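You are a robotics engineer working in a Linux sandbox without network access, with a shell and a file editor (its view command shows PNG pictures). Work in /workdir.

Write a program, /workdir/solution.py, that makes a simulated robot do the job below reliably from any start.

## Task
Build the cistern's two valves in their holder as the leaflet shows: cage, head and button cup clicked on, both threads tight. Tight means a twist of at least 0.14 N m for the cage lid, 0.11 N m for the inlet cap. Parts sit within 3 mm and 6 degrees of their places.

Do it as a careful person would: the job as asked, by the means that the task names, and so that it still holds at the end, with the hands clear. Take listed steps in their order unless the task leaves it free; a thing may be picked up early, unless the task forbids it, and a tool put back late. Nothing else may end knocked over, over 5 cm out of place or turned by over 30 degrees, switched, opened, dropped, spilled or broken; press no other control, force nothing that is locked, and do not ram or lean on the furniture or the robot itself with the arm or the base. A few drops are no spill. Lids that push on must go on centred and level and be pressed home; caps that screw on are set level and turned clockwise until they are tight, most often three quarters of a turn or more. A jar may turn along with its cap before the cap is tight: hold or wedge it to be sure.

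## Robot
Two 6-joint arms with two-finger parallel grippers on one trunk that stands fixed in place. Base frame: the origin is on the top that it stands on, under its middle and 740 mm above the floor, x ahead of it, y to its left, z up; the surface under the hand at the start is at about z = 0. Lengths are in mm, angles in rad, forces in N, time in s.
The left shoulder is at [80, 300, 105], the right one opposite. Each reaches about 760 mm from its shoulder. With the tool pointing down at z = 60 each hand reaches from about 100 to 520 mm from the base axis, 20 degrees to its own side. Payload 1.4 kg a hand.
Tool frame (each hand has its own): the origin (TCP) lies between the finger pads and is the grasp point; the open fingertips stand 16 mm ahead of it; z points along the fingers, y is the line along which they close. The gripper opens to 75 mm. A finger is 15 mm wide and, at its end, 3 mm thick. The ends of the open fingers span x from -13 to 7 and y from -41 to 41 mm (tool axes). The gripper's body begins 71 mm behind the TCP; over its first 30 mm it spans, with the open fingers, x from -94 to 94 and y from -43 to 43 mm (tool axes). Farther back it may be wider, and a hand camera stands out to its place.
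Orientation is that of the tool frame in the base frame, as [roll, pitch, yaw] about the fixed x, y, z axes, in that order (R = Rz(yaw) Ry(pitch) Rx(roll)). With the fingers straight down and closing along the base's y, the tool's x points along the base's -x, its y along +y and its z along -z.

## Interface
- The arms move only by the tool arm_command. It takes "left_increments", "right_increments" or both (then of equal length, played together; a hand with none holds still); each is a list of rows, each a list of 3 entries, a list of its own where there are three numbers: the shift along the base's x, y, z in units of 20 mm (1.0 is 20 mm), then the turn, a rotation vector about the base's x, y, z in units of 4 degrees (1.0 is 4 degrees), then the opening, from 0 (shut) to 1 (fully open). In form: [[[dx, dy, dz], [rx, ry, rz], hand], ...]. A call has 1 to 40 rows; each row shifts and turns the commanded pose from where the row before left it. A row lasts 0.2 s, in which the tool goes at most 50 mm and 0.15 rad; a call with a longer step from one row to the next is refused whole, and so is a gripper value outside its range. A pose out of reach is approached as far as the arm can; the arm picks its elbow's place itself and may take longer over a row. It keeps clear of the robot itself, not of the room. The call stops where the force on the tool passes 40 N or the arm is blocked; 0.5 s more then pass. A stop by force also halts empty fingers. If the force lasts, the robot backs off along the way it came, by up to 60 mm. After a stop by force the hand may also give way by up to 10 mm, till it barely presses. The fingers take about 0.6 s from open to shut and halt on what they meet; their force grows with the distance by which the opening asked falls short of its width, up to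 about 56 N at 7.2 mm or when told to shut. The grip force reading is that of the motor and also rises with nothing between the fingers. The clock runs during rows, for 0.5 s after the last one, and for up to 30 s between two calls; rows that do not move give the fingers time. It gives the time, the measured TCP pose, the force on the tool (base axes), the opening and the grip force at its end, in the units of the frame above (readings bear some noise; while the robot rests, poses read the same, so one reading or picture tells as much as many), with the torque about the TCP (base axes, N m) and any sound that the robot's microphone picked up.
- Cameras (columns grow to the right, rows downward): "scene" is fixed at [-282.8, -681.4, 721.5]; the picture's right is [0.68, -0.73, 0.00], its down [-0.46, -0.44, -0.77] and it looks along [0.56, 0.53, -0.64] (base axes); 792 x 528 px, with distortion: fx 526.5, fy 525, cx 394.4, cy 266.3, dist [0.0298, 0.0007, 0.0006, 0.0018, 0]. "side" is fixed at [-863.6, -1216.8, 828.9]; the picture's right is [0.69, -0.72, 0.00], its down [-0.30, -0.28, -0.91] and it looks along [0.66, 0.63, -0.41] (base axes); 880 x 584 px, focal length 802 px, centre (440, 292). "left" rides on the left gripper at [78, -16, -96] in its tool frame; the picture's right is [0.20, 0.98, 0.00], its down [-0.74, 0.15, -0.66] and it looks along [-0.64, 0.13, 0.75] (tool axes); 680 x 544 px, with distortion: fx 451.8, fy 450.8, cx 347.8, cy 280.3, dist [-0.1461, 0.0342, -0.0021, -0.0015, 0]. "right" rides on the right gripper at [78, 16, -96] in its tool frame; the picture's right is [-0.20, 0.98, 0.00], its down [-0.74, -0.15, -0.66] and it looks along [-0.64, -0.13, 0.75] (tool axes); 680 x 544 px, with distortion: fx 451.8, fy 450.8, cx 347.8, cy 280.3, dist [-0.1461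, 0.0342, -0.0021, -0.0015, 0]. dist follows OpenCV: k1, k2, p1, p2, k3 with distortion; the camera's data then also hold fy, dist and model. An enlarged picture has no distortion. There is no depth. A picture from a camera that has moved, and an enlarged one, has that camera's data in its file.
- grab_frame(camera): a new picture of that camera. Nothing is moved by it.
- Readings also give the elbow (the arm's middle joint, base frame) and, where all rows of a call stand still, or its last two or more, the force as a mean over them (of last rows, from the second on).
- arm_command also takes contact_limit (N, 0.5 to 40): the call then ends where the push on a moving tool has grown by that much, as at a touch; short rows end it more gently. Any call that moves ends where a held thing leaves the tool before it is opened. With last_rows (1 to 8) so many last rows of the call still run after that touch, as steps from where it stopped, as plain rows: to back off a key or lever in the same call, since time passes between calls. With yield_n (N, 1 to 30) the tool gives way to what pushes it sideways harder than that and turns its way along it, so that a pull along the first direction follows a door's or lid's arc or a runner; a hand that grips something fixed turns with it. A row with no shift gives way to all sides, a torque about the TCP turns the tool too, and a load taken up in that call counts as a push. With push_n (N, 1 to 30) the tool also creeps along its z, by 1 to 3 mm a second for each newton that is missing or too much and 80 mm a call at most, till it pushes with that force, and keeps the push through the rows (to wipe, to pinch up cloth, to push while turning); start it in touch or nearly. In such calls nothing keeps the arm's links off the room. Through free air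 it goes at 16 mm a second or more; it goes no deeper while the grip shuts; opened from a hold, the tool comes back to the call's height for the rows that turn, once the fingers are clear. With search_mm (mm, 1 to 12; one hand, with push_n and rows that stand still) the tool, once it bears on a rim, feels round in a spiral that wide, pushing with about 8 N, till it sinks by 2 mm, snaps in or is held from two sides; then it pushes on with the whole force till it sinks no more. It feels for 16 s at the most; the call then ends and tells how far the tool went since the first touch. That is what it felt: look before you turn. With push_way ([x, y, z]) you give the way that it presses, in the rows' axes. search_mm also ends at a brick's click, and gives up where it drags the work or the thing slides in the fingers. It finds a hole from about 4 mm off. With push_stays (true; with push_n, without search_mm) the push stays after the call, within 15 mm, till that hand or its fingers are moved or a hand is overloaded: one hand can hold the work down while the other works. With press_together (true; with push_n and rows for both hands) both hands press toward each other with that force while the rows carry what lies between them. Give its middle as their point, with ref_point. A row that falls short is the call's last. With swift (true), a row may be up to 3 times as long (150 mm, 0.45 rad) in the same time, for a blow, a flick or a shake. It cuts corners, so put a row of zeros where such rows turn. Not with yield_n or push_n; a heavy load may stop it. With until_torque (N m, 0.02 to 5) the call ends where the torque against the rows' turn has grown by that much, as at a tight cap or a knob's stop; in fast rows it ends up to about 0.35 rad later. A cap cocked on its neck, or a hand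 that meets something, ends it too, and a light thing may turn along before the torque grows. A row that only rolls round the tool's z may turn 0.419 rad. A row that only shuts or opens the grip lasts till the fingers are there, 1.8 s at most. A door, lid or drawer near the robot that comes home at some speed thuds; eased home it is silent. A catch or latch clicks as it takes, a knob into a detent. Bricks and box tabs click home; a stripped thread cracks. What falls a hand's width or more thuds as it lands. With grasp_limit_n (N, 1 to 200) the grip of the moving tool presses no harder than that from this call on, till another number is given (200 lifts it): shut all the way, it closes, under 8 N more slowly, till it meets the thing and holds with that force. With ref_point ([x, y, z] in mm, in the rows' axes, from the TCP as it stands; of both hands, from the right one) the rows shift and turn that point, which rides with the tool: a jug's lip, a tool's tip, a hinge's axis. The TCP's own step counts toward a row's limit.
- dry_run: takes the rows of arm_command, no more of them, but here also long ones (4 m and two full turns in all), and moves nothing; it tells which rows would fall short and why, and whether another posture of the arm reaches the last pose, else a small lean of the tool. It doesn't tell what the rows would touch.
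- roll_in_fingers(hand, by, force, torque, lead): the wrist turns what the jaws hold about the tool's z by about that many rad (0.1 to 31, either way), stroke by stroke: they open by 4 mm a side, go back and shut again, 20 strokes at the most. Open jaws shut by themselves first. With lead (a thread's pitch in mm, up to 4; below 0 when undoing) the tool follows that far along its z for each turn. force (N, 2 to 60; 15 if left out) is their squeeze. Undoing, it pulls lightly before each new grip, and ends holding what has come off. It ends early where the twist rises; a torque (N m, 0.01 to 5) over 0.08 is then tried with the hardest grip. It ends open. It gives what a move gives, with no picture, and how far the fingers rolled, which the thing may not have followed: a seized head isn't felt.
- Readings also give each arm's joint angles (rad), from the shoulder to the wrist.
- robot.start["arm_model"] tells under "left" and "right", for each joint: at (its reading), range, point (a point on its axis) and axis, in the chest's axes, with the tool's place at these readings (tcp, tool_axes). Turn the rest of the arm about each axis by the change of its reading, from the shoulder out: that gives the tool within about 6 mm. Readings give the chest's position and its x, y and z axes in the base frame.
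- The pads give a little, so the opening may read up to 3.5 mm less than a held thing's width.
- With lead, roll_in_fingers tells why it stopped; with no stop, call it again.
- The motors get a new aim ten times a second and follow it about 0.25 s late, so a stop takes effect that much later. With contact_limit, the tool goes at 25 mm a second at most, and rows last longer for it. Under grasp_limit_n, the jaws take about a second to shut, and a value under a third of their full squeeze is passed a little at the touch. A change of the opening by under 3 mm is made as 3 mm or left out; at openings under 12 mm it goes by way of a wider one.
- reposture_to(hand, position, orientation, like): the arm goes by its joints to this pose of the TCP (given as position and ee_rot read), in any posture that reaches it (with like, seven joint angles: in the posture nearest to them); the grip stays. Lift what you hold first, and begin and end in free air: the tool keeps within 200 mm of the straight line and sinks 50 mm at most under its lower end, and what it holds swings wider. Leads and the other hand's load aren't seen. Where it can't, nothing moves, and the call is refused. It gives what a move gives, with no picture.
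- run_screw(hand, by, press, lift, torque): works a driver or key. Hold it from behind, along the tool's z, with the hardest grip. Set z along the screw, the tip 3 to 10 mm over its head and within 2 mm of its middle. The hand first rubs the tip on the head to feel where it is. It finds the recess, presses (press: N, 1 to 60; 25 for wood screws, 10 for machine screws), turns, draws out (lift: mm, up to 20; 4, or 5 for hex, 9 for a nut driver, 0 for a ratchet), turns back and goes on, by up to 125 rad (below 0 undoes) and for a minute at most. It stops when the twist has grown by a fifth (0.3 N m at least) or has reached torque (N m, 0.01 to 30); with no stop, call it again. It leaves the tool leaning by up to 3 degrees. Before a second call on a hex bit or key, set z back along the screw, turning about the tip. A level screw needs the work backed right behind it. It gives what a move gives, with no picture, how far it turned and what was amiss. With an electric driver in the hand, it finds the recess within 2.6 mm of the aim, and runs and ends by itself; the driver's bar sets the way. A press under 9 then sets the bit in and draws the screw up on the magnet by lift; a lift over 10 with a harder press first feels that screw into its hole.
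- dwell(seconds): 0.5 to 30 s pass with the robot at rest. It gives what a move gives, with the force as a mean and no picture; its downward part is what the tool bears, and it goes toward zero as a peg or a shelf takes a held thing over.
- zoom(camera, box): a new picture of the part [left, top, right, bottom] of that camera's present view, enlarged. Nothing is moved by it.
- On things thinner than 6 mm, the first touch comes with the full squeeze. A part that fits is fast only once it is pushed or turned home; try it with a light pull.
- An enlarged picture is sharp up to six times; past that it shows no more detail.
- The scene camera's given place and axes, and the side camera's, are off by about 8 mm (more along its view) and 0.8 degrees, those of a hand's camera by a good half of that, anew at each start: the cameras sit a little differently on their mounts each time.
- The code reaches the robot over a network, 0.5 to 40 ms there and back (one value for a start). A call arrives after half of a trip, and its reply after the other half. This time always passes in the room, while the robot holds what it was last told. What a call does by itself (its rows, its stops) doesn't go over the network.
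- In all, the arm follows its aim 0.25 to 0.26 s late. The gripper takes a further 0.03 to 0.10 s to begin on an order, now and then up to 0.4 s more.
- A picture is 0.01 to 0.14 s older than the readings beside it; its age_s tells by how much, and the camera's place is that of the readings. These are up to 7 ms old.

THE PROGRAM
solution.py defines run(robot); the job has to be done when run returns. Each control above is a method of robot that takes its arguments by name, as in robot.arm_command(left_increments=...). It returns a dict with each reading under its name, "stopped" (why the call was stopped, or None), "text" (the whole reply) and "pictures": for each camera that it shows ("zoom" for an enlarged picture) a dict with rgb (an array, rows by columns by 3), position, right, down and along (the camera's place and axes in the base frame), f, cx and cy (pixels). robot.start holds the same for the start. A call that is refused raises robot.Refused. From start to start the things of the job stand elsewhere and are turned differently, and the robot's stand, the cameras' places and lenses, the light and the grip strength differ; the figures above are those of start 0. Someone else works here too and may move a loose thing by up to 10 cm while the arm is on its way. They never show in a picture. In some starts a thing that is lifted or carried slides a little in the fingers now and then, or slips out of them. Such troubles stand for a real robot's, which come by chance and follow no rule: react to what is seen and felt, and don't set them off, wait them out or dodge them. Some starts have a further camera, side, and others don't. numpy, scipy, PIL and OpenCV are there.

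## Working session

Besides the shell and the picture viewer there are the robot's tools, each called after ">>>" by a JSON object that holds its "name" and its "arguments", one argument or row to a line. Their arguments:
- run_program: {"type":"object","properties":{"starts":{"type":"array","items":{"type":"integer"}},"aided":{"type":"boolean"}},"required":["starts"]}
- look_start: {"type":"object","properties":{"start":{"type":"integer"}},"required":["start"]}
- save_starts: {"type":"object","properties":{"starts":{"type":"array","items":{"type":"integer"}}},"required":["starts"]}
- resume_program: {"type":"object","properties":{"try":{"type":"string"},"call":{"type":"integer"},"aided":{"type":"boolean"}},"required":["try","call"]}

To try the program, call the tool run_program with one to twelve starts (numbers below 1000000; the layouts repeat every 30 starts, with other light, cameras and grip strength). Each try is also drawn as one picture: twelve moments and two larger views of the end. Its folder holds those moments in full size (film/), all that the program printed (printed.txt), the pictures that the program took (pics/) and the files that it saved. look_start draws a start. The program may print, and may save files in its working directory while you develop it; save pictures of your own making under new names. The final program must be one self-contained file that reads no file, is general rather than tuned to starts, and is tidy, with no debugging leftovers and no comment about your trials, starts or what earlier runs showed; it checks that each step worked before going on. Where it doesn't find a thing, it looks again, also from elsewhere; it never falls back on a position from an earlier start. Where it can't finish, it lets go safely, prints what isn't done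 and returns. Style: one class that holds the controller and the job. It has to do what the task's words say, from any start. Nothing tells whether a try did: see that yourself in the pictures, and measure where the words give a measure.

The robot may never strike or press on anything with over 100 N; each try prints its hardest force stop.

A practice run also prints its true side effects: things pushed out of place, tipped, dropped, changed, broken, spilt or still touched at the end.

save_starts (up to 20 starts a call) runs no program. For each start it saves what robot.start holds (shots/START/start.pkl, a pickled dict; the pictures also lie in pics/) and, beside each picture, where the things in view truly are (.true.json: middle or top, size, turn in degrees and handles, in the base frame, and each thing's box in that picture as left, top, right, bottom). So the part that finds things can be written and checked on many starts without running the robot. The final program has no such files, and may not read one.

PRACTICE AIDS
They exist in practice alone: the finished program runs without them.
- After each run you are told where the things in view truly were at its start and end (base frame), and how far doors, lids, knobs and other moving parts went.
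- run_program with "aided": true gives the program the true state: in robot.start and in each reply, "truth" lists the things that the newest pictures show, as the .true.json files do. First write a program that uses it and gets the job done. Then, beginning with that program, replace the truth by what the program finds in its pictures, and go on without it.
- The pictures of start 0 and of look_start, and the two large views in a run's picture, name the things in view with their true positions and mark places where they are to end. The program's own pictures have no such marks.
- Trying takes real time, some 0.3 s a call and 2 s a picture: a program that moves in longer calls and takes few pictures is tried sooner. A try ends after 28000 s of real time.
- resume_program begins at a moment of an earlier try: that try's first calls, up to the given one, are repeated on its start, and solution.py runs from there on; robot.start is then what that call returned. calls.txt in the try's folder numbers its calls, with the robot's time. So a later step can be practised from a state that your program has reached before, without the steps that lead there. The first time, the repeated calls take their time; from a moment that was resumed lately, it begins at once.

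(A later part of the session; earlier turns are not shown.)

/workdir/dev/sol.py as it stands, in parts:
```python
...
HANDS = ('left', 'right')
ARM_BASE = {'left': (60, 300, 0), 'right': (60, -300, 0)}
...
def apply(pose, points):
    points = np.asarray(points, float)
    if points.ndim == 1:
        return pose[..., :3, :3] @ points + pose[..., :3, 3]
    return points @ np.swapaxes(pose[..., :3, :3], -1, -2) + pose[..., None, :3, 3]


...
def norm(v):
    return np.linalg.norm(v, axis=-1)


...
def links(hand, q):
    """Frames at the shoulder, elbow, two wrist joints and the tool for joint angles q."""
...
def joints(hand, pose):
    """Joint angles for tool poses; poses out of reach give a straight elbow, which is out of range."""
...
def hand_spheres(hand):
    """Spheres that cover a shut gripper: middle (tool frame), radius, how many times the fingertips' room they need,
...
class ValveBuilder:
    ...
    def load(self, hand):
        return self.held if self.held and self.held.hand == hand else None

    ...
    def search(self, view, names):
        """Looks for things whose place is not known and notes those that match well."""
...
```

```bash
cd /workdir; sed -n 301,522p src/5_see.py; cat src/6_plan.py
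```

```text
            self.adjust(view)

    def seen_bare(self, points):
        """For points on the table: has a picture of the survey shown the bare table there?"""
        bare = np.zeros(len(points), bool)
        for glimpse in self.glimpses:
            self.place_view(glimpse)
            near = apply(inverse(glimpse.pose), points)
            bare |= pixels_at(glimpse.bare, project(glimpse, near), False) & (near[:, 2] > 30) & (norm(near) < 650)
        return bare

    def find_leaflet(self):
        """Places the leaflet behind the holder by the outline that its foot leaves on the bare table."""
        cells = np.mgrid[40:340:4, -400:400:4, 0:1].reshape(3, -1).T
        bare = self.seen_bare(apply(self.known['holder'].pose, cells)).reshape(75, 200)
        x, y, angle = np.mgrid[112:225:4, -108:109:6, -.21:.211:.03].reshape(3, -1)
        places, score = shift(x, y, 0) @ turn('z', angle), 0
        for inward, weight in ((-7, 1), (7, -2)):
            half = LEAFLET_WIDTH / 2 - inward
            foot = [(inward, y, 0) for y in np.linspace(-half, half, 22)]
            foot += [(x, side * half, 0) for x in (12, 22, 32, 42) for side in (-1, 1)]
            i, j = np.moveaxis(np.rint((apply(places, foot)[..., :2] - (40, -400)) / 4).astype(int), -1, 0)
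            score = score + weight * bare[np.clip(i, 0, 74), j].mean(1)
        likely = places[score > score.max() - .05]
        if score.max() > .5 and np.ptp(likely[:, 0, 3]) < 17 and np.ptp(likely[:, 1, 3]) < 25:
            self.leaflet = SimpleNamespace(place=shift(likely[:, :3, 3].mean(0)) @ turn('z', likely[:, 1, 0].mean()))

    def grip_frame(self):
        """The frame at the pads that IN_HAND refers to, in the tool's frame."""
        frame, axis = shift(pad_point(self.held.name)), unit(self.held.grip[:3, 2] * (1, 0, 1))
        frame[:3, :3] = np.c_[np.cross((0, 1, 0), axis), (0, 1, 0), axis]
        return frame

    def measure_held(self, watch=None):
        """Measures the held part in the fingers and against the things around it; the other hand's camera helps
        where it watches that point."""
        held, other = self.held, other_hand(self.held.hand)
        view = self.observe(held.hand)
        frame = view.tool @ self.grip_frame()
        narrowed = min(1, (self.width(held.hand) + .5) / held.width) if held.name in SOFT else 1
        squash = view.tool @ np.diag([1, narrowed, 1, 1]) @ inverse(view.tool)

        def fit_from(moves):
            fits = [fit_shape(view, held.name, frame @ twist(move) @ inverse(frame) @ view.tool @ held.grip, frame,
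                              IN_HAND, self.obstacles(), squash=squash) for move in moves]
            return max(filter(None, fits), key=quality, default=None)

        fit = fit_from([np.zeros(6)])
        if not fit or quality(fit) < FOUND:
            a, x, z = np.mgrid[-1.5:1.51:.05, -9:9.1:3, -24:24.1:3].reshape(3, -1)
            moves = np.c_[0 * a, a, 0 * a, x, 0 * a, z]
            score = rank_poses(view, held.name, frame @ twist(moves) @ inverse(frame) @ view.tool @ held.grip,
                               matching(view, held.name))
            slid = fit_from([*moves[np.argsort(.1 * abs(a) - score)[:6]],
                             *((0, a, 0, x, 0, z) for a in (-.15, 0, .15) for x in (-4, 4) for z in (-7, 0, 7))])
            if slid and quality(slid) > max(TRACKED, quality(fit) + .1 if fit else 0):
                fit, held.grip = slid, inverse(view.tool) @ slid.pose
        thing = self.add_thing(held.name, view.tool @ held.grip, (1, 1, 1, 100, 100, 100))
        carry = adjoint(inverse(held.grip @ shift(shape(held.name).middle)) @ self.grip_frame())
        self.note(view, thing, self.mount[held.hand] @ held.grip, np.zeros(6), carry * np.square(IN_HAND) @ carry.T)
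        view.fits[held.name] = fit
        if fit and quality(fit) >= TRACKED:
            self.add_sighting(view, thing, fit)
        self.adjust(view)
        held.grip = inverse(view.tool) @ thing.pose
        if watch is not None and self.watching[other]:
            side = self.watch(other, watch)

            def fit_aside(start):
                return fit_shape(side, held.name, start, shift(start[:3, 3]), (.04, .04, .15, 3, 3, 3), self.obstacles(), 4,
                                 squash)

            side.fits[held.name] = fit = best_fit(fit_aside, side, thing.pose, (3.5,))
            peg = rectangle(*[PEGS.get(held.name, 0)] * 2, 2, trim=-1)
            if fit and held.name in PEGS and hidden(side, apply(fit.pose, np.vstack(peg)[:, :3]), self.obstacles()).mean() < .65:
                side.fits[held.name] = fit = best_spin(fit_aside, fit)
                spun = unspun(thing.pose, fit.pose)
                if norm(change(spun, thing.pose)[:3]) > .12 and quality(fit) >= TRACKED:
                    thing = self.add_thing(held.name, spun, (1, 1, 1, 100, 100, 100))
                    self.note(view, thing, inverse(view.pose) @ spun, np.zeros(6), carry * np.square(IN_HAND) @ carry.T)
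            if fit and quality(fit) >= TRACKED:
                self.add_sighting(side, thing, fit)
                self.adjust(side)
            self.play[held.hand] = view.shot.play
            self.place_view(view)
            held.grip = inverse(view.tool) @ thing.pose
        return thing

    # ------------------------------------------------------------ looking around

    def viewpoints_among(self, hand, q):
        """Those postures in which the camera looks down on the table, its poses there and the hand's lowest point."""
        inward = -np.sign(ARM_BASE[hand][1]) * q[:, 0]
        q = q[(joint_margin(q) > .13) & (inward > -1.9) & (inward < 1.3) & (abs(q[:, 1]) < 1.25) & (q[:, 2] > .65)]
        tools = true_pose(hand, q, self.errors[hand])
        cameras = tools @ inverse(self.mount[hand])
        low = apply(tools, [(0, 0, 15), (95, 0, -96), (-100, -50, -70), (-100, 50, -70)])[..., 2].min(1)
        keep = (low > 70) & (cameras[:, 2, 3] < 500) & (cameras[:, 2, 2] < -.25) & (cameras[:, 0, 3] > 30)
        return SimpleNamespace(q=q[keep], cameras=cameras[keep], low=low[keep])

    def viewpoints_for(self, hand, spot):
        """Viewpoints that have the spot well above the fingertips in the picture, and a few others."""
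        azimuth, dip, far, roll, x, y = self.rng.uniform((0, .1, 230, 0, -.3, .22), (7, 1.4, 560, 7, .3, .38), (30000, 6)).T
        cameras = (shift(spot) @ turn('z', azimuth) @ turn('y', np.pi / 2 + dip) @ shift(0, 0, -far) @ turn('z', roll)
                   @ turn('y', x) @ turn('x', -y))
        q = true_joints(hand, cameras @ self.mount[hand], self.errors[hand])
        return self.viewpoints_among(hand, np.r_[q, self.viewpoints[hand].q[:500]])

    def take_post(self, hand, q, cost, keep_off=(), on_the_way=(), suits=lambda q: True):
        """Goes to the posture of the lowest cost that suits and has room and a free path."""
        room, tried = self.room(hand, keep_off), 0
        order = np.argsort(cost)[:np.isfinite(cost).sum()]
        for first in range(0, len(order), 200):
            some = q[order[first:first + 200]]
            for goal in islice(filter(suits, some[self.gap(hand, some, np.full(len(some), 4), room) > 22]), 2):
                try:
                    return self.travel(hand, goal, 4, on_the_way)
                except Setback:
                    tried += 1
                    if tried > 4:
                        raise
        raise Setback('there is no free place to look from')

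    def suspect(self, spot, radius, weight):
        """Makes the table around a spot more worth a look, and all the rest of it a little."""
        self.unseen += weight * (.01 + np.exp(-(norm((CELLS - spot)[:, :2]) / radius) ** 2))

    def worth(self):
        """How much a look at each of the table's cells may bring."""
        weight = self.unseen * self.on_table(CELLS)
        if 'holder' not in self.known:
            return weight * (.2 + (abs(CELLS[:, 0] - 400) < 120) * (abs(CELLS[:, 1]) < 500))
        x, y, _ = apply(inverse(self.known['holder'].pose), CELLS).T
        weight *= .1 + (abs(y) < 470) * (x > -350) * (x < 190)
        taken = pack([s for thing in self.known.values() for s in solids_of(thing.name, thing.pose)] + STAND)
        weight *= sphere_gaps(CELLS, 0, taken, table=False) > 5
        return weight if self.leaflet else weight + .3 * (abs(x - 150) < 60) * (abs(y) < 300)

    def survey(self, needed, views):
        """Looks over the table, with a closer look at what seems to be a missing thing, until the needed ones are
        found. Meanwhile the hands stay higher than any part that is still missing."""
        for _ in range(views):
            missing, pools = self.missing(), self.viewpoints
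            if self.leaflet and not set(needed) & set(missing):
                return
            weight = self.worth()
            hint = max((h for h in self.hints if h.name in needed and h.worth), key=lambda h: h.worth, default=None)
            if hint and self.leaflet and len(missing) < 5:
                hint.worth = 0
                weight += 20 * np.exp(-(norm((CELLS - hint.spot)[:, :2]) / 60) ** 2)
                pools = {hand: self.viewpoints_for(hand, hint.spot) for hand in HANDS}
            height = max(shape(name).height for name in ['holder', *missing]) + 2
            cells = np.argsort(-weight * self.rng.uniform(.3, 1, len(weight)))[:700]
            costs = {hand: -self.gain(hand, pools[hand], height + 22, CELLS[cells], weight[cells]) for hand in HANDS}
            hand = min(HANDS, key=lambda h: np.sort(costs[h])[3] * (1 + self.rng.uniform(0, .2)))
            slab = [solid(shift(500, 0, 0), 370, 1000, 0, height)]
            above = self.gap(hand, self.posture(hand)[None], [self.width(hand)], pack(slab))[0] > 0
            self.take_post(hand, pools[hand].q, costs[hand], slab, slab * int(above))
            view = self.observe(hand)
            self.unseen *= 1 - coverage(view.pose[None], CELLS)[0] * np.where(hidden(view, CELLS, self.obstacles()), .2, .85)
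            if not self.leaflet:
                bare = cv2.blur(colour_map(view, 'table') * (abs(view.light) < .7), (5, 5)) > .7
                self.glimpses.append(SimpleNamespace(shot=view.shot, f=view.f, centre=view.centre, bare=bare & ~view.fingers))
                if 'holder' in self.known:
                    self.find_leaflet()

    def gain(self, hand, pool, height, cells, weight):
        """How much of the weighted cells a sample of the viewpoints above that height shows, for the way there."""
        gain = np.full(len(pool.q), -np.inf)
        some = self.rng.permutation(np.flatnonzero(pool.low > height))[:1500]
        shown = coverage(pool.cameras[some], cells)
        best = np.argsort(-shown @ weight)[:300]
        some, shown = some[best], shown[best]
        i, j = np.nonzero(shown)
        for thing in self.obstacles():
            if thing.name not in PARTS:
                back = inverse(thing.pose)
                shown[i, j] *= ~blocks_rays(thing.name, apply(back, cells[j]), apply(back, pool.cameras[some[i], :3, 3]), -8)
        gain[some] = shown @ weight / (1 + travel_distance(pool.q[some], self.posture(hand)) / 3000)
        return gain

    def make_way(self, hand, tools, spot, radius=25, square=False):
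        """Has the other hand wait clear of this one at those tool poses, where it sees a circle around the spot past
        this hand at the first of them, and from another side than this hand's camera. A square peg's spin
        shows only when it is seen across a corner."""
        idle, postures = other_hand(hand), true_joints(hand, np.array(tools), self.errors[hand])
        keep_off = [s for q in postures for s in self.arm_solids(hand, q)]
        pool = self.viewpoints_for(idle, spot)
        cameras = np.r_[pool.cameras, [self.tool(idle) @ inverse(self.mount[idle])]]
        x, y, z = apply(inverse(cameras), spot).T
        sight, far = unit(cameras[:, :3, 3] - spot), norm(cameras[:, :3, 3] - spot)
        cost = 20 * (np.maximum(abs(x / z) - .45, 0) + np.maximum(abs(y / z + .3) - .15, 0)) + 100 * (z < 0)
        cost += 8 * (sight[:, 2] - .45) ** 2 + np.maximum(abs(far - 320) - 70, 0) / 80
        cost += 1.5 * (sight @ unit(apply(tools[0] @ inverse(self.mount[hand]), (0, 0, 0)) - spot)) ** 2
        cost += np.maximum(norm(cameras[:, :2, 3] - ARM_BASE[idle][:2]) - 250, 0) / 200
        if square:
            cost += 20 * np.maximum(abs(unit(sight @ self.known['holder'].pose[:3, :2])).max(1) - .9, 0)
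        cost[:-1] += np.maximum(240 - pool.low, 0) / 100 + self.rng.uniform(0, self.boldness, len(pool.q))
        cost[:-1] += travel_distance(pool.q, self.posture(idle)) / 1500
        some = np.r_[np.argsort(cost[:-1])[:1500:2], -1]
        middles, table, _ = self.spheres(hand, postures, np.full(len(postures), self.width(hand)), self.load(hand))
        stacks = [np.c_[apply(self.known[name].pose, part_spheres(name)[:, :3]), part_spheres(name)[:, 3]]
                  for name in self.built if norm(self.known[name].pose[:2, 3] - spot[:2]) > 60]
        shade = behind_spheres(cameras[some, :3, 3], spot + circle(radius, 0)[::int(radius / 2) + 1, :3],
                               np.vstack([np.c_[middles[0], table[:, 3]][table[:, 4] + abs(table[:, 5]) > 1], *stacks]))
        cost += 8
        cost[some] += 8 * (shade.mean(1) - 1)

        def leaves_room(q):
            return sphere_gaps(middles, table[:, 3], pack(self.arm_solids(idle, q)), table=False).min() > 12

        if not (self.watching[idle] and leaves_room(self.posture(idle)) and cost[-1] < np.sort(cost)[10] + 1.3):
            self.take_post(idle, pool.q, cost[:-1], keep_off, suits=leaves_room)
            self.send(idle, [self.aim[idle]] * 2)
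            self.watching[idle] = self.observe(idle).shot

    def watch(self, hand, spot=None):
        """Measures the known things in a new picture; a watching hand can enlarge a spot."""
        view = self.take_view(hand, spot)
        view.fits = self.follow(view)
        return view

    # ------------------------------------------------------------ choosing holds

    def place_of(self, name):
        """Where the part belongs, by what it goes on."""
        step = STEPS[name]
        return self.known[step.on].pose @ shift(0, step.y, step.seat)

    def is_on(self, name, pose):
        """Is a part at that pose already on its rod or neck, so that it can only go on from there? The soft seal may
        be cocked there, and sticks as soon as it meets the rod."""
        step, off = STEPS[name], inverse(self.place_of(name)) @ pose
        aside, upright, depth = (8, .85, 0) if step.joint == 'tight' else (5, .992, 4)
        return (step.joint not in ('laid', 'peg') and norm(off[:2, 3]) < aside and off[2, 2] > upright
                and off[2, 3] < step.entry - step.seat - depth)

    def strain(self, hand, tools, opening, room, wanted=True, force=0):
        """How awkward each of the wanted tool poses is: infinite where it is out of reach or touches something."""
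        q = true_joints(hand, tools, self.errors[hand])
        margin = joint_margin(q)
        if force:
            margin = np.minimum(margin, joint_margin(q + bend(hand, q, (0, 0, -force))) + .05)
        cost, ok = np.full(margin.shape, np.inf), (margin > .06) & wanted
        if ok.any():
            gap = self.gap(hand, q[ok], np.broadcast_to(opening, ok.shape)[ok], room, weighted=True)
            cost[ok] = np.where(gap > .6, 4 * np.exp(-abs(gap) / 1.2) + 4 * np.exp(-margin[ok] / .15), np.inf)
            if force:
                cost[ok] += (np.maximum(stretch(hand, q[ok], force) - 110, 0) / 25) ** 2
            for shunned in self.shunned[hand]:
                cost[ok] += 5 * np.exp(-(travel_distance(q[ok], shunned) / 120) ** 2)
        return cost

    def taking(self, hand, name, pose):
        """The cost of each hold on the part at that pose, and the opening to come with."""
        kinds, room = grasps(name), pack(self.scenery(name) + solids_of(name, pose))
        tools = pose @ kinds.tools
        wide, narrow = (np.minimum(kinds.width + extra, FULL_OPENING) for extra in (24, 13))
        level = abs(tools[..., 2, 1]) < .55
        first = self.strain(hand, tools, wide, room, level)
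        second = self.strain(hand, tools, narrow, room, level & (first > 1.2)) + .8
        return np.minimum(first, second) + 4 * tools[..., 2, 1] ** 2, np.where(first < second, wide, narrow)

    def placing(self, hand, name, rest, tools, width):
        """The cost of each hold for setting the part on its place or down at a rest, and how far above that the
        fingers must let go of it."""
        step, place = STEPS[name], self.place_of(name) if rest is None else rest
        rise, joint = (step.entry - step.seat, step.joint) if rest is None else (10, 'laid')
        room, tools = pack(self.scenery(name) + solids_of(name, place)), place @ tools
        opening = np.minimum(width + RELEASE, FULL_OPENING)
        above = self.strain(hand, shift(0, 0, rise + ABOVE) @ tools, opening, room, abs(tools[..., 2, 1]) < .55)
        cost, drops = np.full(above.shape, np.inf), np.zeros(above.shape)
        for drop in {'laid': (0, 2.5), 'slid': (0, 3, *range(10, int(rise) - 25, 10))}.get(joint, (0,)):
            extra = .4 * (drop > 0) + drop / 40
            this = extra + self.strain(hand, shift(0, 0, drop) @ tools, opening, room,
                                       np.isfinite(above) & (cost > extra + .5), 25 * (joint in ('tight', 'click')))
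            drops[this < cost], cost = drop, np.minimum(cost, this)
        if joint == 'thread':
            cost += 2 - clockwise_room(np.isfinite(cost)) / 4
        return cost + above + 4 * tools[..., 2, 1] ** 2, drops

    def way_out(self, hand, tool, opening, room):
        """The cost of the best straight way between a tool pose and a clear one nearby, and that pose."""
        back, up = -tool[:3, 2], np.array([0, 0, 1])
        ways = unit(np.array([back, back + up, up, back * (1, 1, .2)]))
        tools = shift(ways[:, None] * np.array([5, 11, 19, 29, 41, 55, 75, 100, 130])[:, None]) @ tool
        cost = np.maximum.accumulate(self.strain(hand, tools, opening, room), 1)[:, 5:].ravel()
        ends = tools[:, 5:].reshape(-1, 4, 4)
        gap = self.gap(hand, true_joints(hand, ends, self.errors[hand]), np.full(len(ends), opening), room)
        cost += np.maximum(14 - gap, 0) / 2.5 + np.add.outer((0, .1, .3, .3), (0, .7, 1.4, 2.1)).ravel()
        return cost.min(), ends[cost.argmin()] if np.isfinite(cost.min()) else ends[0]

    def free_rests(self, name, pose):
        """Poses at clear spots of the table where a part taken at that pose can be put down to be taken anew."""
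        spots = np.mgrid[130:560:20, -520:521:20, 60:61].reshape(3, -1).T.astype(float)
        spots = spots[self.on_table(spots)]
        room = pack(self.scenery(name))
        upright = name != 'inlet riser'
        states = ['upright'] * upright + ['lying'] * int(pose[2, 2] < .7 and 'lying' in rests(name))
        found = []
        for state in states:
            poses = shift(spots * (1, 1, 0))[:, None] @ turn('z', SPINS[::3] if state == 'lying' else [0]) @ rests(name)[state]
            poses = poses.reshape(-1, 4, 4)
            balls = part_spheres(name)[::3]
            middles = apply(poses, balls[:, :3])
            middles[..., 2] = np.maximum(middles[..., 2], 12)
            gap = sphere_gaps(middles, balls[:, 3], room, 70, table=False).min(1)
            cost = np.where(gap > 22, (70 - gap) / 15, np.inf) + norm(poses[:, :2, 3] - (330, 0)) / 150
            for _ in range(8 if state == 'upright' else 14):
                if np.isfinite(cost.min()):
                    found.append(poses[cost.argmin()])
                    cost += 2 * np.exp(-(norm(poses[:, :3, 3] - found[-1][:3, 3]) / 110) ** 2) + 2 * (
                        state == 'lying') * (poses[:, :3, 2] @ found[-1][:3, 2] > .9)
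        return found

    def plan(self, name):
        """The hand and hold to take a part with, and the rest to take it to if no hold serves both where it is and
        where it belongs."""
        kinds, pose = grasps(name), self.known[name].pose
        on = self.is_on(name, pose)
        if on:
            self.known[name].pose = self.known[name].prior = pose = unspun(pose, self.place_of(name))
        first, openings = map(np.array, zip(*(self.taking(hand, name, pose) for hand in HANDS)))
        first += kinds.cost[:, None] + self.rng.uniform(0, .01 + self.boldness, first.shape)
        last = np.array([self.placing(hand, name, None, kinds.tools, kinds.width)[0] for hand in HANDS])
        turns = np.min([np.roll(last, k, -1) for k in range(0, 1 if on else len(SPINS), 6 if name in PEGS else 1)], 0)
        costs, stops = [first + turns], [None]
        if costs[0].min() > 5 and not on:
            stops += self.free_rests(name, pose)
            there = [np.array([self.taking(hand, name, rest)[0].min(1) for hand in HANDS]) for rest in stops[1:]]
            onward = [(cost + kinds.cost + last.min(2)).min() for cost in there]
            for cost, direct in zip(there, onward):
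                further = min((cost + kinds.cost + other).min() + beyond for other, beyond in zip(there, onward))
                costs.append(first + cost[..., None] + min(direct, further + 4) + 2.5)
        costs, best = np.array(costs), None
        room, lifted = pack(self.scenery()), pack(self.scenery(name))
        for index in np.argsort(costs, axis=None)[:120]:
            stop, side, kind, spin = index = np.unravel_index(index, costs.shape)
            if not np.isfinite(costs[index]) or best and costs[index] > best.cost - .3:
                break
            hand, hold, opening = HANDS[side], kinds.tools[kind, spin], openings[side, kind, spin]
            cost, standoff = self.way_out(hand, pose @ hold, opening, room)
            cost += self.strain(hand, shift(0, 0, [12, 25, LIFT]) @ pose @ hold, kinds.width[kind, 0], lifted).max()
            if costs[index] + cost / 2 < (best.cost if best else np.inf):
                best = SimpleNamespace(cost=costs[index] + cost / 2, hand=hand, hold=hold, opening=opening,
                                       width=kinds.width[kind, 0], standoff=standoff, rest=stops[stop])
        if not best:
            raise Setback('no hand can take it')
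        return best

    def plan_release(self, rest):
        """The held part's pose when it is let go, with its best spin, and the tool's way out from there."""
        held, name = self.held, self.held.name
        place = self.place_of(name) if rest is None else rest
        spins = SPINS[::6] if name in PEGS and rest is None else SPINS
        if rest is not None and rest[2, 2] < .7:
            spins = spins + np.arctan2(held.grip[1, 0], held.grip[1, 1])
        tools = turn('z', spins) @ inverse(held.grip)
        costs, drops = self.placing(held.hand, name, rest, tools, np.array(held.width))
        costs += travel_distance(true_joints(held.hand, place @ tools, self.errors[held.hand]), self.posture(held.hand)) / 1500
        room, opening, best = pack(self.scenery() + solids_of(name, place)), min(held.width + RELEASE, FULL_OPENING), None
        for i in np.argsort(costs)[:min(6, np.isfinite(costs).sum())]:
            cost, _ = self.way_out(held.hand, shift(0, 0, drops[i]) @ place @ tools[i], opening, room)
            if costs[i] + cost / 2 < (best[0] if best else np.inf):
                best = costs[i] + cost / 2, place @ turn('z', spins[i]), drops[i]
        if not best:
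            raise Setback('it cannot be set down with this hold')
        return best[1:]
```

```bash
cd /workdir; cat src/3_more.py; cat dev/harness.py; cat dev/e_body.py
```

```text
def quality(fit):
    """How well a fit matches, from 0 to 1."""
    colour = fit.filled * (1 - .6 * fit.spilled)
    return (.6 * fit.rim + .4 * fit.creases) * min(1, .4 + colour) * min(1, 1.3 - .1 * fit.strain)


def best_fit(fit_from, view, pose, across, along=()):
    """The fit from a pose or, unless that is sure, the best from starts beside it: by so many mm across the view and
    along the thing's axis."""
    fit = fit_from(pose)
    if quality(fit) < SURE if fit else len(along):
        moves = [side * r * way for r in across for way in view.pose[:3, :2].T for side in (-1, 1)]
        moves += [r * pose[:3, 2] for r in along]
        fit = max(filter(None, [fit, *(fit_from(shift(move) @ pose) for move in moves)]), key=quality, default=None)
    return fit


def best_spin(fit_from, fit):
    """The best fit of a part with a square peg, from starts that are turned about its axis."""
    turned = [fit_from(fit.pose @ turn('z', angle)) for angle in np.radians([0, 22, 45, -22])]
    return max(filter(None, [fit, *turned]), key=lambda f: f.rim + f.creases)


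def coverage(cameras, points):
    """How well each pose of a hand's camera shows each point on the table, past the shut fingers."""
    x, y, z = np.moveaxis(apply(np.float32(inverse(cameras)), points).astype(np.float32), -1, 0)
    far = np.sqrt(x * x + y * y + z * z)
    within = (abs(x) < .65 * z) & (y > -.52 * z) & (y < .3 * z) & (abs(x) > (y + .25 * z) * .6)
    return within * np.clip((540 - far) / 160, 0, 1) * np.clip(cameras[:, 2, 3:] / far * 5 - 2, 0, 1)


# ---------------------------------------------------------------- room to move

@lru_cache(None)
def hand_spheres(hand):
    """Spheres that cover a shut gripper: middle (tool frame), radius, how many times the fingertips' room they need,
    and their share of the opening."""
    spheres = [(-82, side * 14, -56, 13, 3, side / 2) for side in (-1, 1)]
    for z in (13, 8.5, 3, -4, -12, -22, -34, -47):
        front, back, inner, outer = (np.interp(-z, -FINGER[:, 0], FINGER[:, k]) for k in range(1, 5))
        radius = (outer - inner) / 2
        spheres += [(x, side * (inner + radius), z, radius + .2, 1 - min(z, 0) / 25, side / 2) for side in (-1, 1)
                    for x in np.linspace(back + radius, front - radius, int((front - back) / (2 * radius + 2.5)) + 2)]
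    spheres += [(x, y, -79, 20, 3, 0) for x in (-80, -57, -34, -12) for y in (-30, -10, 10, 30)]
    side = 16 if hand == 'right' else -16
    spheres += [(x, side, -112 + (x + 15) / 6, 12, 3, 0) for x in (10, 30, 50)] + [(80, side, -99, 20, 3, 0)]
    return np.array(spheres + [(-TCP_OFFSET, 0, z, 33, 4, 0) for z in (-105, -135)])


# The same for the frames at the shoulder, the elbow and the wrist's first joint.
ARM_SPHERES = [np.array([(0, 0, z, 45, 5, 0) for z in (130, 175, 220, 264)]),
               np.array([(-58 * (1 - u), 0, 14 + 238 * u, 42, 5, 0) for u in np.linspace(0, 1, 7)]),
               np.array([(0, 0, 35, 42, 5, 0), (0, 0, WRIST, 42, 5, 0), (-52, 0, WRIST, 38, 5, 0)])]


@lru_cache(None)
def drums(name):
    """A round part as a few full cylinders: bottom, top and radius."""
    rows = [[0, PEG_LENGTH, PEGS[name] * 1.41]] if name in PEGS else []
    for bottom, top, _, radius in shape(name).tubes:
        if rows and abs(radius - rows[-1][2]) < 2.5:
            rows[-1][1:] = top, max(radius, rows[-1][2])
        else:
            rows.append([bottom, top, radius])
    return rows


@lru_cache(None)
def part_spheres(name):
    spheres = []
    for bottom, top, radius in drums(name):
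        size = min(radius, max((top - bottom) / 2, 7), 14)
        ring = circle(radius - size, 0)[:, :2] if radius > size + 2 else np.zeros((1, 2))
        levels = np.linspace(bottom + size, top - size, int((top - bottom) / size)) if top - bottom > 2.2 * size else [
            (bottom + top) / 2]
        spheres += [(*p, z, size * 1.15, 1, 0) for p in ring[::len(ring) // 8 + 1] for z in levels]
    return np.array(spheres)


def solid(pose, half_x, half_y, bottom, top, radius=0):
    """A box along the pose's z axis, grown sideways by a radius; with no width it is a cylinder."""
    return pose @ shift(0, 0, (bottom + top) / 2), (half_x, half_y, (top - bottom) / 2, radius)


def solids_of(name, pose):
    if name in GASKETS:
        middle, width = grip_spans(name, 5)[1]
        return [solid(pose @ shift(p[:3]), 0, 0, 0, shape(name).height, width / 2) for p in circle(middle, 0)[::5]]
    if name in PARTS:
        return [solid(pose, 0, 0, *drum) for drum in drums(name)]
    return [solid(pose @ shift(x, y, 0), half_x, half_y, z - half_z, z + half_z)
            for x, y, z, half_x, half_y, half_z in shape(name).boxes]


# The arms' feet and the pole between them.
STAND = [solid(shift(-5, 0, 0), 0, 0, 0, 110, 55), solid(shift(-5, 0, 60) @ turn('y', -.32), 0, 0, 0, 600, 42),
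         solid(shift(-100, 0, 0), 0, 0, 560, 760, 110), solid(shift(-400, 0, 0), 150, 1200, 0, 900),
         *[solid(shift(base), *size) for base in ARM_BASE.values() for size in ((0, 0, 0, 150, 48), (36, 102, 0, 5))]]


def pack(solids):
    poses, sizes = (np.array(column, np.float32) for column in zip(*solids))
    return poses[:, :3, 3], poses[:, :3, :3], sizes, np.hypot(norm(sizes[:, :2]) + sizes[:, 3], sizes[:, 2])


def sphere_gaps(centres, radii, room, horizon=35, table=True):
    """For each sphere, its distance from the table or the nearest of the packed solids, up to the horizon."""
    middles, axes, sizes, reach = room
    flat, radii = centres.reshape(-1, 3).astype(np.float32), np.broadcast_to(radii, centres.shape[:-1]).ravel()
    squared = (flat ** 2).sum(1)[:, None] - 2 * flat @ middles.T + (middles ** 2).sum(1)
    i, j = np.nonzero(squared < (reach + np.float32(radii + horizon)[:, None]) ** 2)
    x, y, z = (abs(np.einsum('nk,nkl->nl', flat[i] - middles[j], axes[j])) - sizes[j, :3]).T

    def combined(a, b):
        return np.hypot(np.maximum(a, 0), np.maximum(b, 0)) + np.minimum(np.maximum(a, b), 0)

    distance = flat[:, 2] + (0 if table else 1000)
    np.minimum.at(distance, i, combined(combined(x, y) - sizes[j, 3], z))
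    return np.minimum(distance - radii, horizon).reshape(centres.shape[:-1])


def travel_distance(a, b):
    """About how far, in mm, the hand's farthest corner goes between two postures (joints, and perhaps opening)."""
    return norm((a - b) * (450, 450, 400, 270, 200, 130, .5)[:np.shape(a)[-1]])


def find_path(gap, start, goal, margin, rng):
    """Postures from start to goal whose straight links keep the margin, or less near cramped ends; None if none is
    found. Two trees grow towards each other, and the path is then shortened."""
    ends = gap(np.array([start, goal])) - 1

    def reach(a, b):
        qs = np.linspace(a, b, int(travel_distance(a, b) / 12) + 2)
        near = [end + .12 * travel_distance(qs, q) for end, q in zip(ends, (start, goal))]
        blocked = np.flatnonzero(gap(qs) < np.minimum(np.minimum(*near), margin))
        return (qs[max(blocked[0] - 2, 0)], False) if len(blocked) else (b, True)

    def grow(tree, target):
        branch = min(tree, key=lambda path: travel_distance(path[-1], target))
        tip, arrived = reach(branch[-1], target)
        if arrived or travel_distance(tip, branch[-1]) > 15:
            tree.append(branch + [tip])
        return tree[-1], arrived

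    if reach(start, goal)[1]:
        return [start, goal]
    trees = [[start]], [[goal]]
    for i in range(300):
        target = start + rng.uniform() * (goal - start)
        target[:6] = np.clip(rng.normal(target[:6], min(.25 + i / 100, .9)), JOINT_MIN + .08, JOINT_MAX - .08)
        own, _ = grow(trees[i % 2], target)
        other, met = grow(trees[1 - i % 2], own[-1])
        if met:
            path = (own + other[-2::-1])[::-1 if i % 2 else 1]
            break
    else:
        return None
    for _ in range(12):
        i, j = sorted(rng.choice(len(path) - 1, 2, replace=False))
        a, b = (path[k] + rng.uniform() * (path[k + 1] - path[k]) for k in (i, j))
        if reach(a, b)[1]:
            path[i + 1:j + 1] = [a, b]
    short = [0]
    while short[-1] < len(path) - 1:
        short.append(next(k for k in range(len(path) - 1, short[-1], -1)
                          if k == short[-1] + 1 or reach(path[short[-1]], path[k])[1]))
    return [path[k] for k in short]


# ---------------------------------------------------------------- ways to hold a part

SPINS = np.radians(np.arange(0, 360, 15))
LIFT, ABOVE = 45, 25        # a part is lifted this far, and carried to this far above where it meets its place
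RELEASE = 11                # the fingers open by this much to let go


def clockwise_room(free):
    """For each spin, how many steps of SPINS it can be turned clockwise through free ones (8 at most)."""
    return np.cumprod([np.roll(free, k, -1) for k in range(1, 9)], 0).sum(0)


def grip_spans(name, height):
    """Where the fingers can close on a part at that height: middle and width, across its axis."""
    inner, outer = next((inner, outer) for _, top, inner, outer in shape(name).tubes if height < top)
    return [(side * (inner + outer) / 2, outer - inner) for side in (-1, 1)] if name in GASKETS else [(0, 2 * outer)]


def pad_point(name):
    """Where a part's axis passes between the fingers: low parts are taken with the very tips."""
    tall = shape(name).height > 35.5 and name != 'inlet head'
    return np.array((2.5, 0, 12.3) if name in GASKETS else (-1, 0, 7) if name in PEGS else (-2, 0, 4) if tall else (1, 0, 10))


@lru_cache(None)
def grasps(name):
    """The kinds of hold on a part: the tool's poses in its frame for all spins about its axis, and a cost for each."""
    kinds = []
    for rank, height in enumerate(STEPS[name].holds):
        for tilt in np.radians([-120, -105, -90, -75, -60, -45, -30, -15, 0, 15, 25, 35, 45, 55, 65, 75, 90, 105, 120]):
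            for middle, width in grip_spans(name, height):
                tools = turn('z', SPINS) @ shift(0, middle, height) @ leaning(0, tilt) @ shift(-pad_point(name))
                kinds.append((tools, [width], .3 * rank + .6 * (abs(tilt) - .25) ** 2 + .8 * (tilt < 0)))
    return SimpleNamespace(**dict(zip(('tools', 'width', 'cost'), map(np.array, zip(*kinds)))))


import pickle, time, os, sys, traceback
np.set_printoptions(precision=2, suppress=True, linewidth=220)
def fmt(x):
    if isinstance(x,SimpleNamespace) and hasattr(x,'hold'):
        return 'cost %.1f %s h%.0f t%.0f open %.0f rest %s'%(x.cost,x.hand,(x.hold@shift(1,0,10))[2,3],np.degrees(np.arctan2(-x.hold[2,0],-x.hold[2,2])),x.opening,None if x.rest is None else (x.rest[:2,3].round(),x.rest[:3,2].round(1)))
    if isinstance(x,(float,np.floating)): return '%.2f'%x
    if isinstance(x,np.ndarray) and x.shape==(6,): return 'deg%s mm%s'%(np.degrees(x[:3]).round(1),x[3:].round(1))
    if isinstance(x,np.ndarray): return str(x.round(1))
    return str(x)
class Dev(ValveBuilder):
    def __init__(s,robot,state=None):
        s.n=0; s.log=[]; s.f=open('out.txt','w'); os.makedirs('v',exist_ok=True); s.t0=time.process_time(); s.pending=[]
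        if state:
            s.fastened=set(); s.twists={}; s.shunned={h:[] for h in HANDS}; s.boldness=0; s.unseen=np.full(len(CELLS),.05); s.hints=[]; s.astray=set()
            for f in state.split(): s.__dict__.update(pickle.load(open(f,'rb')))
            s.robot=SimpleNamespace(start={**robot.start,'pictures':s.pics0},**{k:getattr(robot,k) for k in('arm_command','grab_frame','zoom','dwell','dry_run','Refused','reposture_to')})
        else: super().__init__(robot); s.pics0={h:robot.start['pictures'][h] for h in HANDS}
    def checkpoint(s,tag):
        s.flush(); pickle.dump({k:v for k,v in s.__dict__.items() if k not in('robot','f','log','t0','pending','reading')}|{'reading':{k:v for k,v in s.reading.items() if k!='pictures'}},open('ck_%s.pkl'%tag.replace(' ','_'),'wb')); s.trace('CHECKPOINT',tag,'t%.0f c%.0f'%(s.reading['t'],time.process_time()-s.t0))
        pickle.dump(s.log,open('log.pkl','wb'))
    def trace(s,*a): print(s.n,*map(fmt,a),file=s.f,flush=True)
    def call(s,control,**k):
        if control=='arm_command': s.flush()
        if len(s.log)>BUDGET: raise KeyError('budget')
        r=super().call(control,**k); s.n+=1
        s.log.append(dict(n=s.n,control=control,args=k,aim={h:s.aim[h].copy() for h in HANDS},lead={h:s.lead[h].copy() for h in HANDS},where=[f.name for f in traceback.extract_stack()[-6:-1]],r={a:b for a,b in r.items() if a not in('pictures','truth')}))
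        extra=[l for l in r['text'].split('\n') if not l.startswith(('stops so far','t:','left_','right_','chest','right joints','left joints'))]
        if control=='arm_command' and extra: s.trace('TEXT',' | '.join(extra)[:300])
        return r
    def take_view(s,hand,around=None):
        s.dump(); v=super().take_view(hand,around); v.n=s.n; v.tag=hand[0]+('z' if around is not None else ''); s.pending.append(v); return v
    def flush(s):
        for v in s.pending:
            im=np.uint8(np.clip(v.image,0,255)); txt=[]
            for n,f in getattr(v,'fits',{}).items():
                if not f: continue
                q=quality(f); col=(255,0,255) if q>=TRACKED else (255,255,0)
                for x,y in f.uv[::2]: cv2.circle(im,(int(x*16),int(y*16)),10,col,-1,cv2.LINE_AA,4)
                cv2.putText(im,'%s %.2f'%(n.split()[-1],q),tuple(np.int32(f.uv.mean(0))),0,.6,col,2); txt.append('%s %.2f'%(n,q))
            cv2.imwrite('v/%04d%s.jpg'%(v.n,v.tag),im[:,:,::-1],[1,85])
        s.pending=[]
    def dump(s):
        os.makedirs('st',exist_ok=True); pickle.dump({k:v for k,v in s.__dict__.items() if k not in('robot','f','log','t0','pending','reading','viewpoints','glimpses','pics0')}|{'reading':{k:v for k,v in s.reading.items() if k!='pictures'}},open('st/%d.pkl'%s.n,'wb'))
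    def measure_held(s,watch=None):
        g=s.held.grip; t=super().measure_held(watch); n=s.held.name
        qs=['%s %.2f'%(v.tag,quality(v.fits[n]) if v.fits.get(n) else -1) for v in s.pending[-2:]]
        d=change(g,s.held.grip); o=change(np.eye(4),inverse(s.place_of(n))@t.pose@turn('z',-np.arctan2(*(inverse(s.place_of(n))@t.pose)[[1,0],0])))
        s.trace(' held',*qs,'dg %.1fd %.1f'%(np.degrees(norm(d[:3])),norm(d[3:])),'off %.1fd %.1f %.1f %.1f'%(np.degrees(norm(o[:2])),*o[3:]) if watch is not None else '')
        return t
    def forget(s,name): s.trace('forget',name); super().forget(name)
    def report(s):
        s.trace('known','; '.join('%s %d %.2f %s'%(n.split()[-1],t.hits,t.quality,apply(t.pose,shape(n).middle).round().astype(int)) for n,t in s.known.items()),'MISSING',s.missing(),'leaflet',s.leaflet and (s.leaflet.place[:2,3],np.degrees(s.leaflet.place[1,0]).round()))
def guarded(b,f):
    try: f()
    except Exception as e: b.trace(repr(e) if isinstance(e,Setback) else traceback.format_exc()[-700:]); print(repr(e)[:100])
    b.flush(); pickle.dump(b.log,open('log.pkl','wb'))
MAXSET=4; BUDGET=1500
def run(robot):
    import re
    b=Dev(robot); rng=np.random.default_rng(int(abs(b.reading['left_position'][0])*10)); out=[]
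    b.leave_start()
    hand='left'; start=b.read_pose(hand); n=0
    while n<260:
        base=ARM_BASE[HANDS[n%2]]; a=rng.uniform(-1.9,1.9); z=rng.uniform(12,60); o=rng.choice([25,50,75])
        R=leaning(rng.uniform(0,7),rng.uniform(-.3,1.1))
        T=shift(np.array(base)+np.c_[np.cos(a)*np.linspace(230,80,31),np.sin(a)*np.linspace(230,80,31),np.full(31,z)])@R
        q=joints(hand,T); ok=np.cumprod(joint_margin(q)>.04).astype(bool)
        if ok.sum()<20: continue
        T=T[ok]; q=q[ok]
        P=np.r_[forward(hand,np.linspace(b.posture(hand),joints(hand,shift(0,0,30)@T[0]) if joint_margin(joints(hand,shift(0,0,30)@T[0]))>0 else q[0],8)),T]
        rows=[[(s[3:]/20).tolist(),(np.degrees(s[:3])/4).tolist(),float(o/75)] for s in change(P[:-1],P[1:])]
        try: r=robot.dry_run(left_increments=rows)
        except robot.Refused as e: print(e); continue
        out.append((T,o,r['text'])); n+=1
    pickle.dump((out,{h:b.posture(h) for h in HANDS}),open('body.pkl','wb'))
```

```bash
cd /workdir/dev; cat > t48.py <<'EOF'
import pickle,re,numpy as np
from sol import *
out,post=pickle.load(open('../runs/047_start0/body.pkl','rb'))
from collections import Counter
print(Counter(re.sub(r'[-\d.]+','N',t)[:200] for _,_,t in out).most_common(8))
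for T,o,t in out[:6]: print(len(T),t[:400])
EOF
python t48.py
```

```text
[("left hand would fall short: row N, N, N, N, N, N, N, N, N, N (row N: the arm would meet the robot's body; short by N mm and N rad; no clear posture reaches the last pose from here)", 20), ("left hand would fall short: row N, N, N, N, N, N, N, N, N, N, N, N, N, N, N (row N: the arm would meet the robot's body; short by N mm and N rad; no clear posture reaches the last pose from here)", 17), ("left hand would fall short: row N, N, N, N, N, N, N, N, N, N, N, N, N (row N: the arm would meet the robot's body; short by N mm and N rad; no clear posture reaches the last pose from here)", 16), ("left hand would fall short: row N, N, N, N, N, N, N, N, N, N, N (row N: the arm would meet the robot's body; short by N mm and N rad; no clear posture reaches the last pose from here)", 14), ("left hand would fall short: row N, N, N, N, N, N, N, N, N, N, N, N, N, N (row N: the arm would meet the robot's body; short by N mm and N rad; no clear posture reaches the last pose from here)", 13), ("left hand would fall short: row N, N, N, N, N, N, N, N, N (row N: the arm would meet the robot's body; short by N mm and N rad; no clear posture reaches the last pose from here)", 13), ("left hand would fall short: row N, N, N, N, N, N, N (row N: the arm would meet the robot's body; short by N mm and N rad; no clear posture reaches the last pose from here)", 12), ("left hand would fall short: row N, N, N, N, N, N, N, N, N, N, N, N, N, N, N, N, N (row N: the arm would meet the robot's body; short by N mm and N rad; no clear posture reaches the last pose from here", 12)]
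27 left hand would fall short: row 28, 29, 30, 31, 32, 33, 34 (row 28: the arm would meet the robot's body; short by 7.0 mm and 0.0 rad; no clear posture reaches the last pose from here)
21 left hand would fall short: row 7, 8, 9, 10, 11, 12, 13, 14, 15, 16, 17, 18, 19, 20, 21, 22, 23, 24, 25, 26, 27, 28 (row 7: the arm would meet the robot's body; short by 13.0 mm and 0.017 rad; no clear posture reaches the last pose from here)
31 left hand would fall short: row 32, 33, 34, 35, 36, 37, 38 (row 32: the arm would meet the robot's body; short by 8.0 mm and 0.0 rad; no clear posture reaches the last pose from here)
31 left hand would fall short: row 27, 28, 29, 30, 31, 32, 33, 34, 35, 36, 37, 38 (row 27: the arm would meet the robot's body; short by 6.0 mm and 0.0 rad; no clear posture reaches the last pose from here)
31 left hand would fall short: row 28, 29, 30, 31, 32, 33, 34, 35, 36, 37, 38 (row 28: the arm would meet the robot's body; short by 4.0 mm and 0.0 rad; no clear posture reaches the last pose from here)
31 left hand would fall short: row 28, 29, 30, 31, 32, 33, 34, 35, 36, 37, 38 (row 28: the arm would meet the other arm; short by 5.0 mm and 0.0 rad; no clear posture reaches the last pose from here)
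```

```bash
cd /workdir/dev; cat > t48.py <<'EOF'
import pickle,re,numpy as np
from sol import *
out,post=pickle.load(open('../runs/047_start0/body.pkl','rb'))
from collections import Counter
rows=[]
for i,(T,o,t) in enumerate(out):
    m=re.search(r'\(row (\d+): (.*?); short by ([\d.]+)',t)
    if not m: rows.append((i,None,'ok',0,T[-1],o)); continue
    k=int(m[1])-8
    rows.append((i,k,m[2],float(m[3]),T[k] if k>0 else None,o))
print(Counter((i%2,w,k is not None and k>0) for i,k,w,s,T,o in rows))
own=hand_spheres('left')
np.set_printoptions(precision=1,suppress=True,linewidth=200)
for side in (0,1):
    base=np.array(ARM_BASE[HANDS[side]])
    res=[]
    for i,k,w,s,T,o in rows:
        if i%2!=side or T is None: continue
        q=joints('left',T); fr=links('left',q)
        mid=apply(T,own[:,:3]+o*own[:,5:]*(0,1,0))-base
        d=np.hypot(norm(mid[:,:2]),np.maximum(mid[:,2]-120,0))-own[:,3]
        j=d.argmin()
        p=T[:3,3]-base
        res.append((d.min(),w[-12:],np.degrees(np.arctan2(p[1],p[0])),norm(p[:2]),p[2],j,mid[j],own[j,:3],o))
    res.sort(key=lambda r:r[0])
    print(side,len(res),np.percentile([r[0] for r in res],[0,10,25,50,75,90,100]))
    for r in res[::5]+res[-12:]: print('  %.0f %s az%.0f r%.0f z%.0f j%d'%r[:6],*r[6:])
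EOF
python t48.py
```

```text
Counter({(0, "the arm would meet the robot's body", True): 122, (1, "the arm would meet the robot's body", True): 58, (1, "the arm would meet the robot's body", False): 44, (1, 'the arm would meet the other arm', True): 20, (0, "the arm would meet the robot's body", False): 7, (1, 'the arm would meet the other arm', False): 6, (1, 'ok', False): 2, (0, 'ok', False): 1})
0 123 [ 38.6  49.7  56.8  68.3  83.7 103.5 118.5]
  39 robot's body az-72 r120 z39 j95 [-29.  -50.3 127.7] [ 80. -16. -99.] 25
  44 robot's body az67 r125 z25 j95 [ 55.2  32.4 122.1] [ 80. -16. -99.] 75
  49 robot's body az85 r140 z55 j95 [ 27.1  55.3 150.3] [ 80. -16. -99.] 50
  51 robot's body az90 r120 z20 j95 [ 53.9  46.4 110.7] [ 80. -16. -99.] 50
  52 robot's body az-28 r130 z55 j95 [51.8 50.5 65.2] [ 80. -16. -99.] 75
  54 robot's body az-6 r145 z58 j95 [ 63.5  23.8 150.2] [ 80. -16. -99.] 25
  56 robot's body az-59 r150 z47 j95 [ 31.4 -63.9 147.7] [ 80. -16. -99.] 75
  58 robot's body az11 r190 z30 j95 [61.6 48.4 57.8] [ 80. -16. -99.] 75
  61 robot's body az22 r205 z34 j95 [69.5 41.5 59.5] [ 80. -16. -99.] 50
  63 robot's body az-54 r105 z17 j75 [ 64.4 -33.5  62.5] [ -4.2  12.6 -47. ] 75
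  64 robot's body az57 r110 z29 j95 [-13.1  82.  134. ] [ 80. -16. -99.] 75
  66 robot's body az23 r210 z45 j95 [73.1 44.5 70.1] [ 80. -16. -99.] 75
  68 robot's body az-22 r160 z28 j97 [ 55.6 -82.8 132.6] [ -44.    0. -135.] 75
  71 robot's body az-0 r130 z57 j70 [ 80.3  -9.7 103.6] [ -4.2 -12.6 -47. ] 75
  74 robot's body az50 r120 z20 j70 [63.3 54.7 66.1] [ -4.2 -12.6 -47. ] 50
  75 robot's body az31 r130 z36 j84 [ 90.9  27.8 115.7] [-34. -30. -79.] 50
  78 robot's body az10 r130 z36 j83 [ 86.3  45.3 125.8] [-57.  30. -79.] 50
  80 robot's body az53 r130 z47 j91 [ 56.9  82.5 126.7] [-12.  30. -79.] 50
  82 robot's body az65 r135 z45 j95 [100.1  18.8 106.3] [ 80. -16. -99.] 25
  86 robot's body az-61 r135 z47 j91 [ 57.8 -88.3 126.5] [-12.  30. -79.] 50
  93 robot's body az81 r140 z59 j88 [ 25.5 108.1 139.2] [-12. -30. -79.] 25
  98 robot's body az71 r150 z44 j91 [ 19.2 116.9 119.8] [-12.  30. -79.] 25
  104 robot's body az90 r165 z23 j75 [ -1.9 113.1  67.9] [ -4.2  12.6 -47. ] 75
  107 robot's body az67 r150 z34 j91 [ 16.1 126.4 107.7] [-12.  30. -79.] 25
  115 robot's body az-80 r165 z16 j88 [  22.9 -132.7   96.1] [-12. -30. -79.] 25
  104 robot's body az-70 r155 z18 j84 [  53.  -111.9  102.5] [-34. -30. -79.] 25
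  105 robot's body az-40 r205 z43 j95 [  28.8 -121.7   50.4] [ 80. -16. -99.] 25
  106 robot's body az-79 r165 z29 j88 [  32.2 -121.7  104.2] [-12. -30. -79.] 25
  107 robot's body az99 r150 z51 j70 [ -1.6 116.7  97.6] [ -4.2 -12.6 -47. ] 50
  107 robot's body az67 r150 z34 j91 [ 16.1 126.4 107.7] [-12.  30. -79.] 25
  109 robot's body az99 r150 z57 j88 [  8.  128.2 133.4] [-12. -30. -79.] 25
  109 robot's body az94 r160 z33 j87 [ -0.9 129.2 118. ] [-34.  30. -79.] 25
  110 robot's body az-88 r160 z35 j91 [  12.7 -129.8  114.8] [-12.  30. -79.] 25
  114 robot's body az87 r160 z19 j91 [-24.5 131.5  93. ] [-12.  30. -79.] 50
  115 robot's body az-80 r165 z16 j88 [  22.9 -132.7   96.1] [-12. -30. -79.] 25
  118 robot's body az-83 r180 z17 j88 [  44.  -130.3   83.6] [-12. -30. -79.] 50
  118 robot's body az103 r165 z13 j88 [  0.1 138.5  86.5] [-12. -30. -79.] 50
1 80 [ 44.1  55.4  65.3  80.7  98.  107.7 158.1]
  44 he other arm az65 r110 z49 j95 [  5.5  50.  159.7] [ 80. -16. -99.] 75
  51 he other arm az82 r110 z31 j78 [ 15.3  67.8 136.2] [-80.  10. -79.] 75
  56 he other arm az60 r155 z38 j1 [-1.5 69.3 83. ] [-82.  14. -56.] 75
  61 robot's body az74 r125 z36 j1 [ 14.1  72.4 124.7] [-82.  14. -56.] 25
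  66 robot's body az65 r145 z17 j0 [ 2.6 78.7 95.6] [-82. -14. -56.] 75
  69 robot's body az61 r135 z17 j0 [ 24.9  77.6 102.1] [-82. -14. -56.] 25
  69 robot's body az40 r105 z38 j0 [ 46.1  66.8 134.5] [-82. -14. -56.] 25
  77 he other arm az40 r130 z57 j0 [ 78.2  35.9 145.3] [-82. -14. -56.] 25
  81 robot's body az63 r130 z50 j88 [ 49.9  87.1 130.4] [-12. -30. -79.] 50
  84 he other arm az42 r160 z59 j95 [ -8.9 103.3  76.2] [ 80. -16. -99.] 50
  88 robot's body az65 r155 z34 j79 [ -8.1 107.4 117.3] [-80.  30. -79.] 25
  92 robot's body az53 r155 z26 j0 [ 51.3  91.9 124.6] [-82. -14. -56.] 75
  98 robot's body az85 r125 z38 j1 [ 53.7  95.7 136.7] [-82.  14. -56.] 75
  101 robot's body az59 r140 z17 j0 [ 51.1 102.2 115.9] [-82. -14. -56.] 25
  105 robot's body az75 r120 z55 j0 [ -9.5 112.3 153.4] [-82. -14. -56.] 50
  114 robot's body az87 r165 z15 j84 [ 18.1 132.4  99.8] [-34. -30. -79.] 50
  103 robot's body az47 r170 z12 j95 [ -8.9 122.6  45.1] [ 80. -16. -99.] 50
  104 robot's body az93 r165 z17 j69 [  7.7 112.8  62.1] [-16.7 -12.6 -47. ] 75
  105 robot's body az75 r120 z55 j0 [ -9.5 112.3 153.4] [-82. -14. -56.] 50
  108 robot's body az86 r165 z23 j80 [ 40.8 121.  110.2] [-57. -30. -79.] 25
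  108 robot's body az84 r155 z25 j79 [ 23.4 124.7 137.2] [-80.  30. -79.] 25
  108 robot's body az41 r215 z20 j95 [ 34.6 123.3  28.4] [ 80. -16. -99.] 50
  112 robot's body az73 r170 z23 j83 [  2.1 132.  107.1] [-57.  30. -79.] 25
  114 robot's body az87 r165 z15 j84 [ 18.1 132.4  99.8] [-34. -30. -79.] 50
  117 robot's body az88 r150 z55 j1 [ 33.6 120.3 154.1] [-82.  14. -56.] 50
  139 robot's body az91 r210 z51 j0 [-43.4 145.4 134.4] [-82. -14. -56.] 75
  142 robot's body az75 r205 z24 j0 [ 31.2 151.9 117.3] [-82. -14. -56.] 50
  158 robot's body az92 r225 z22 j0 [-36.7 167.1 106.5] [-82. -14. -56.] 50
```

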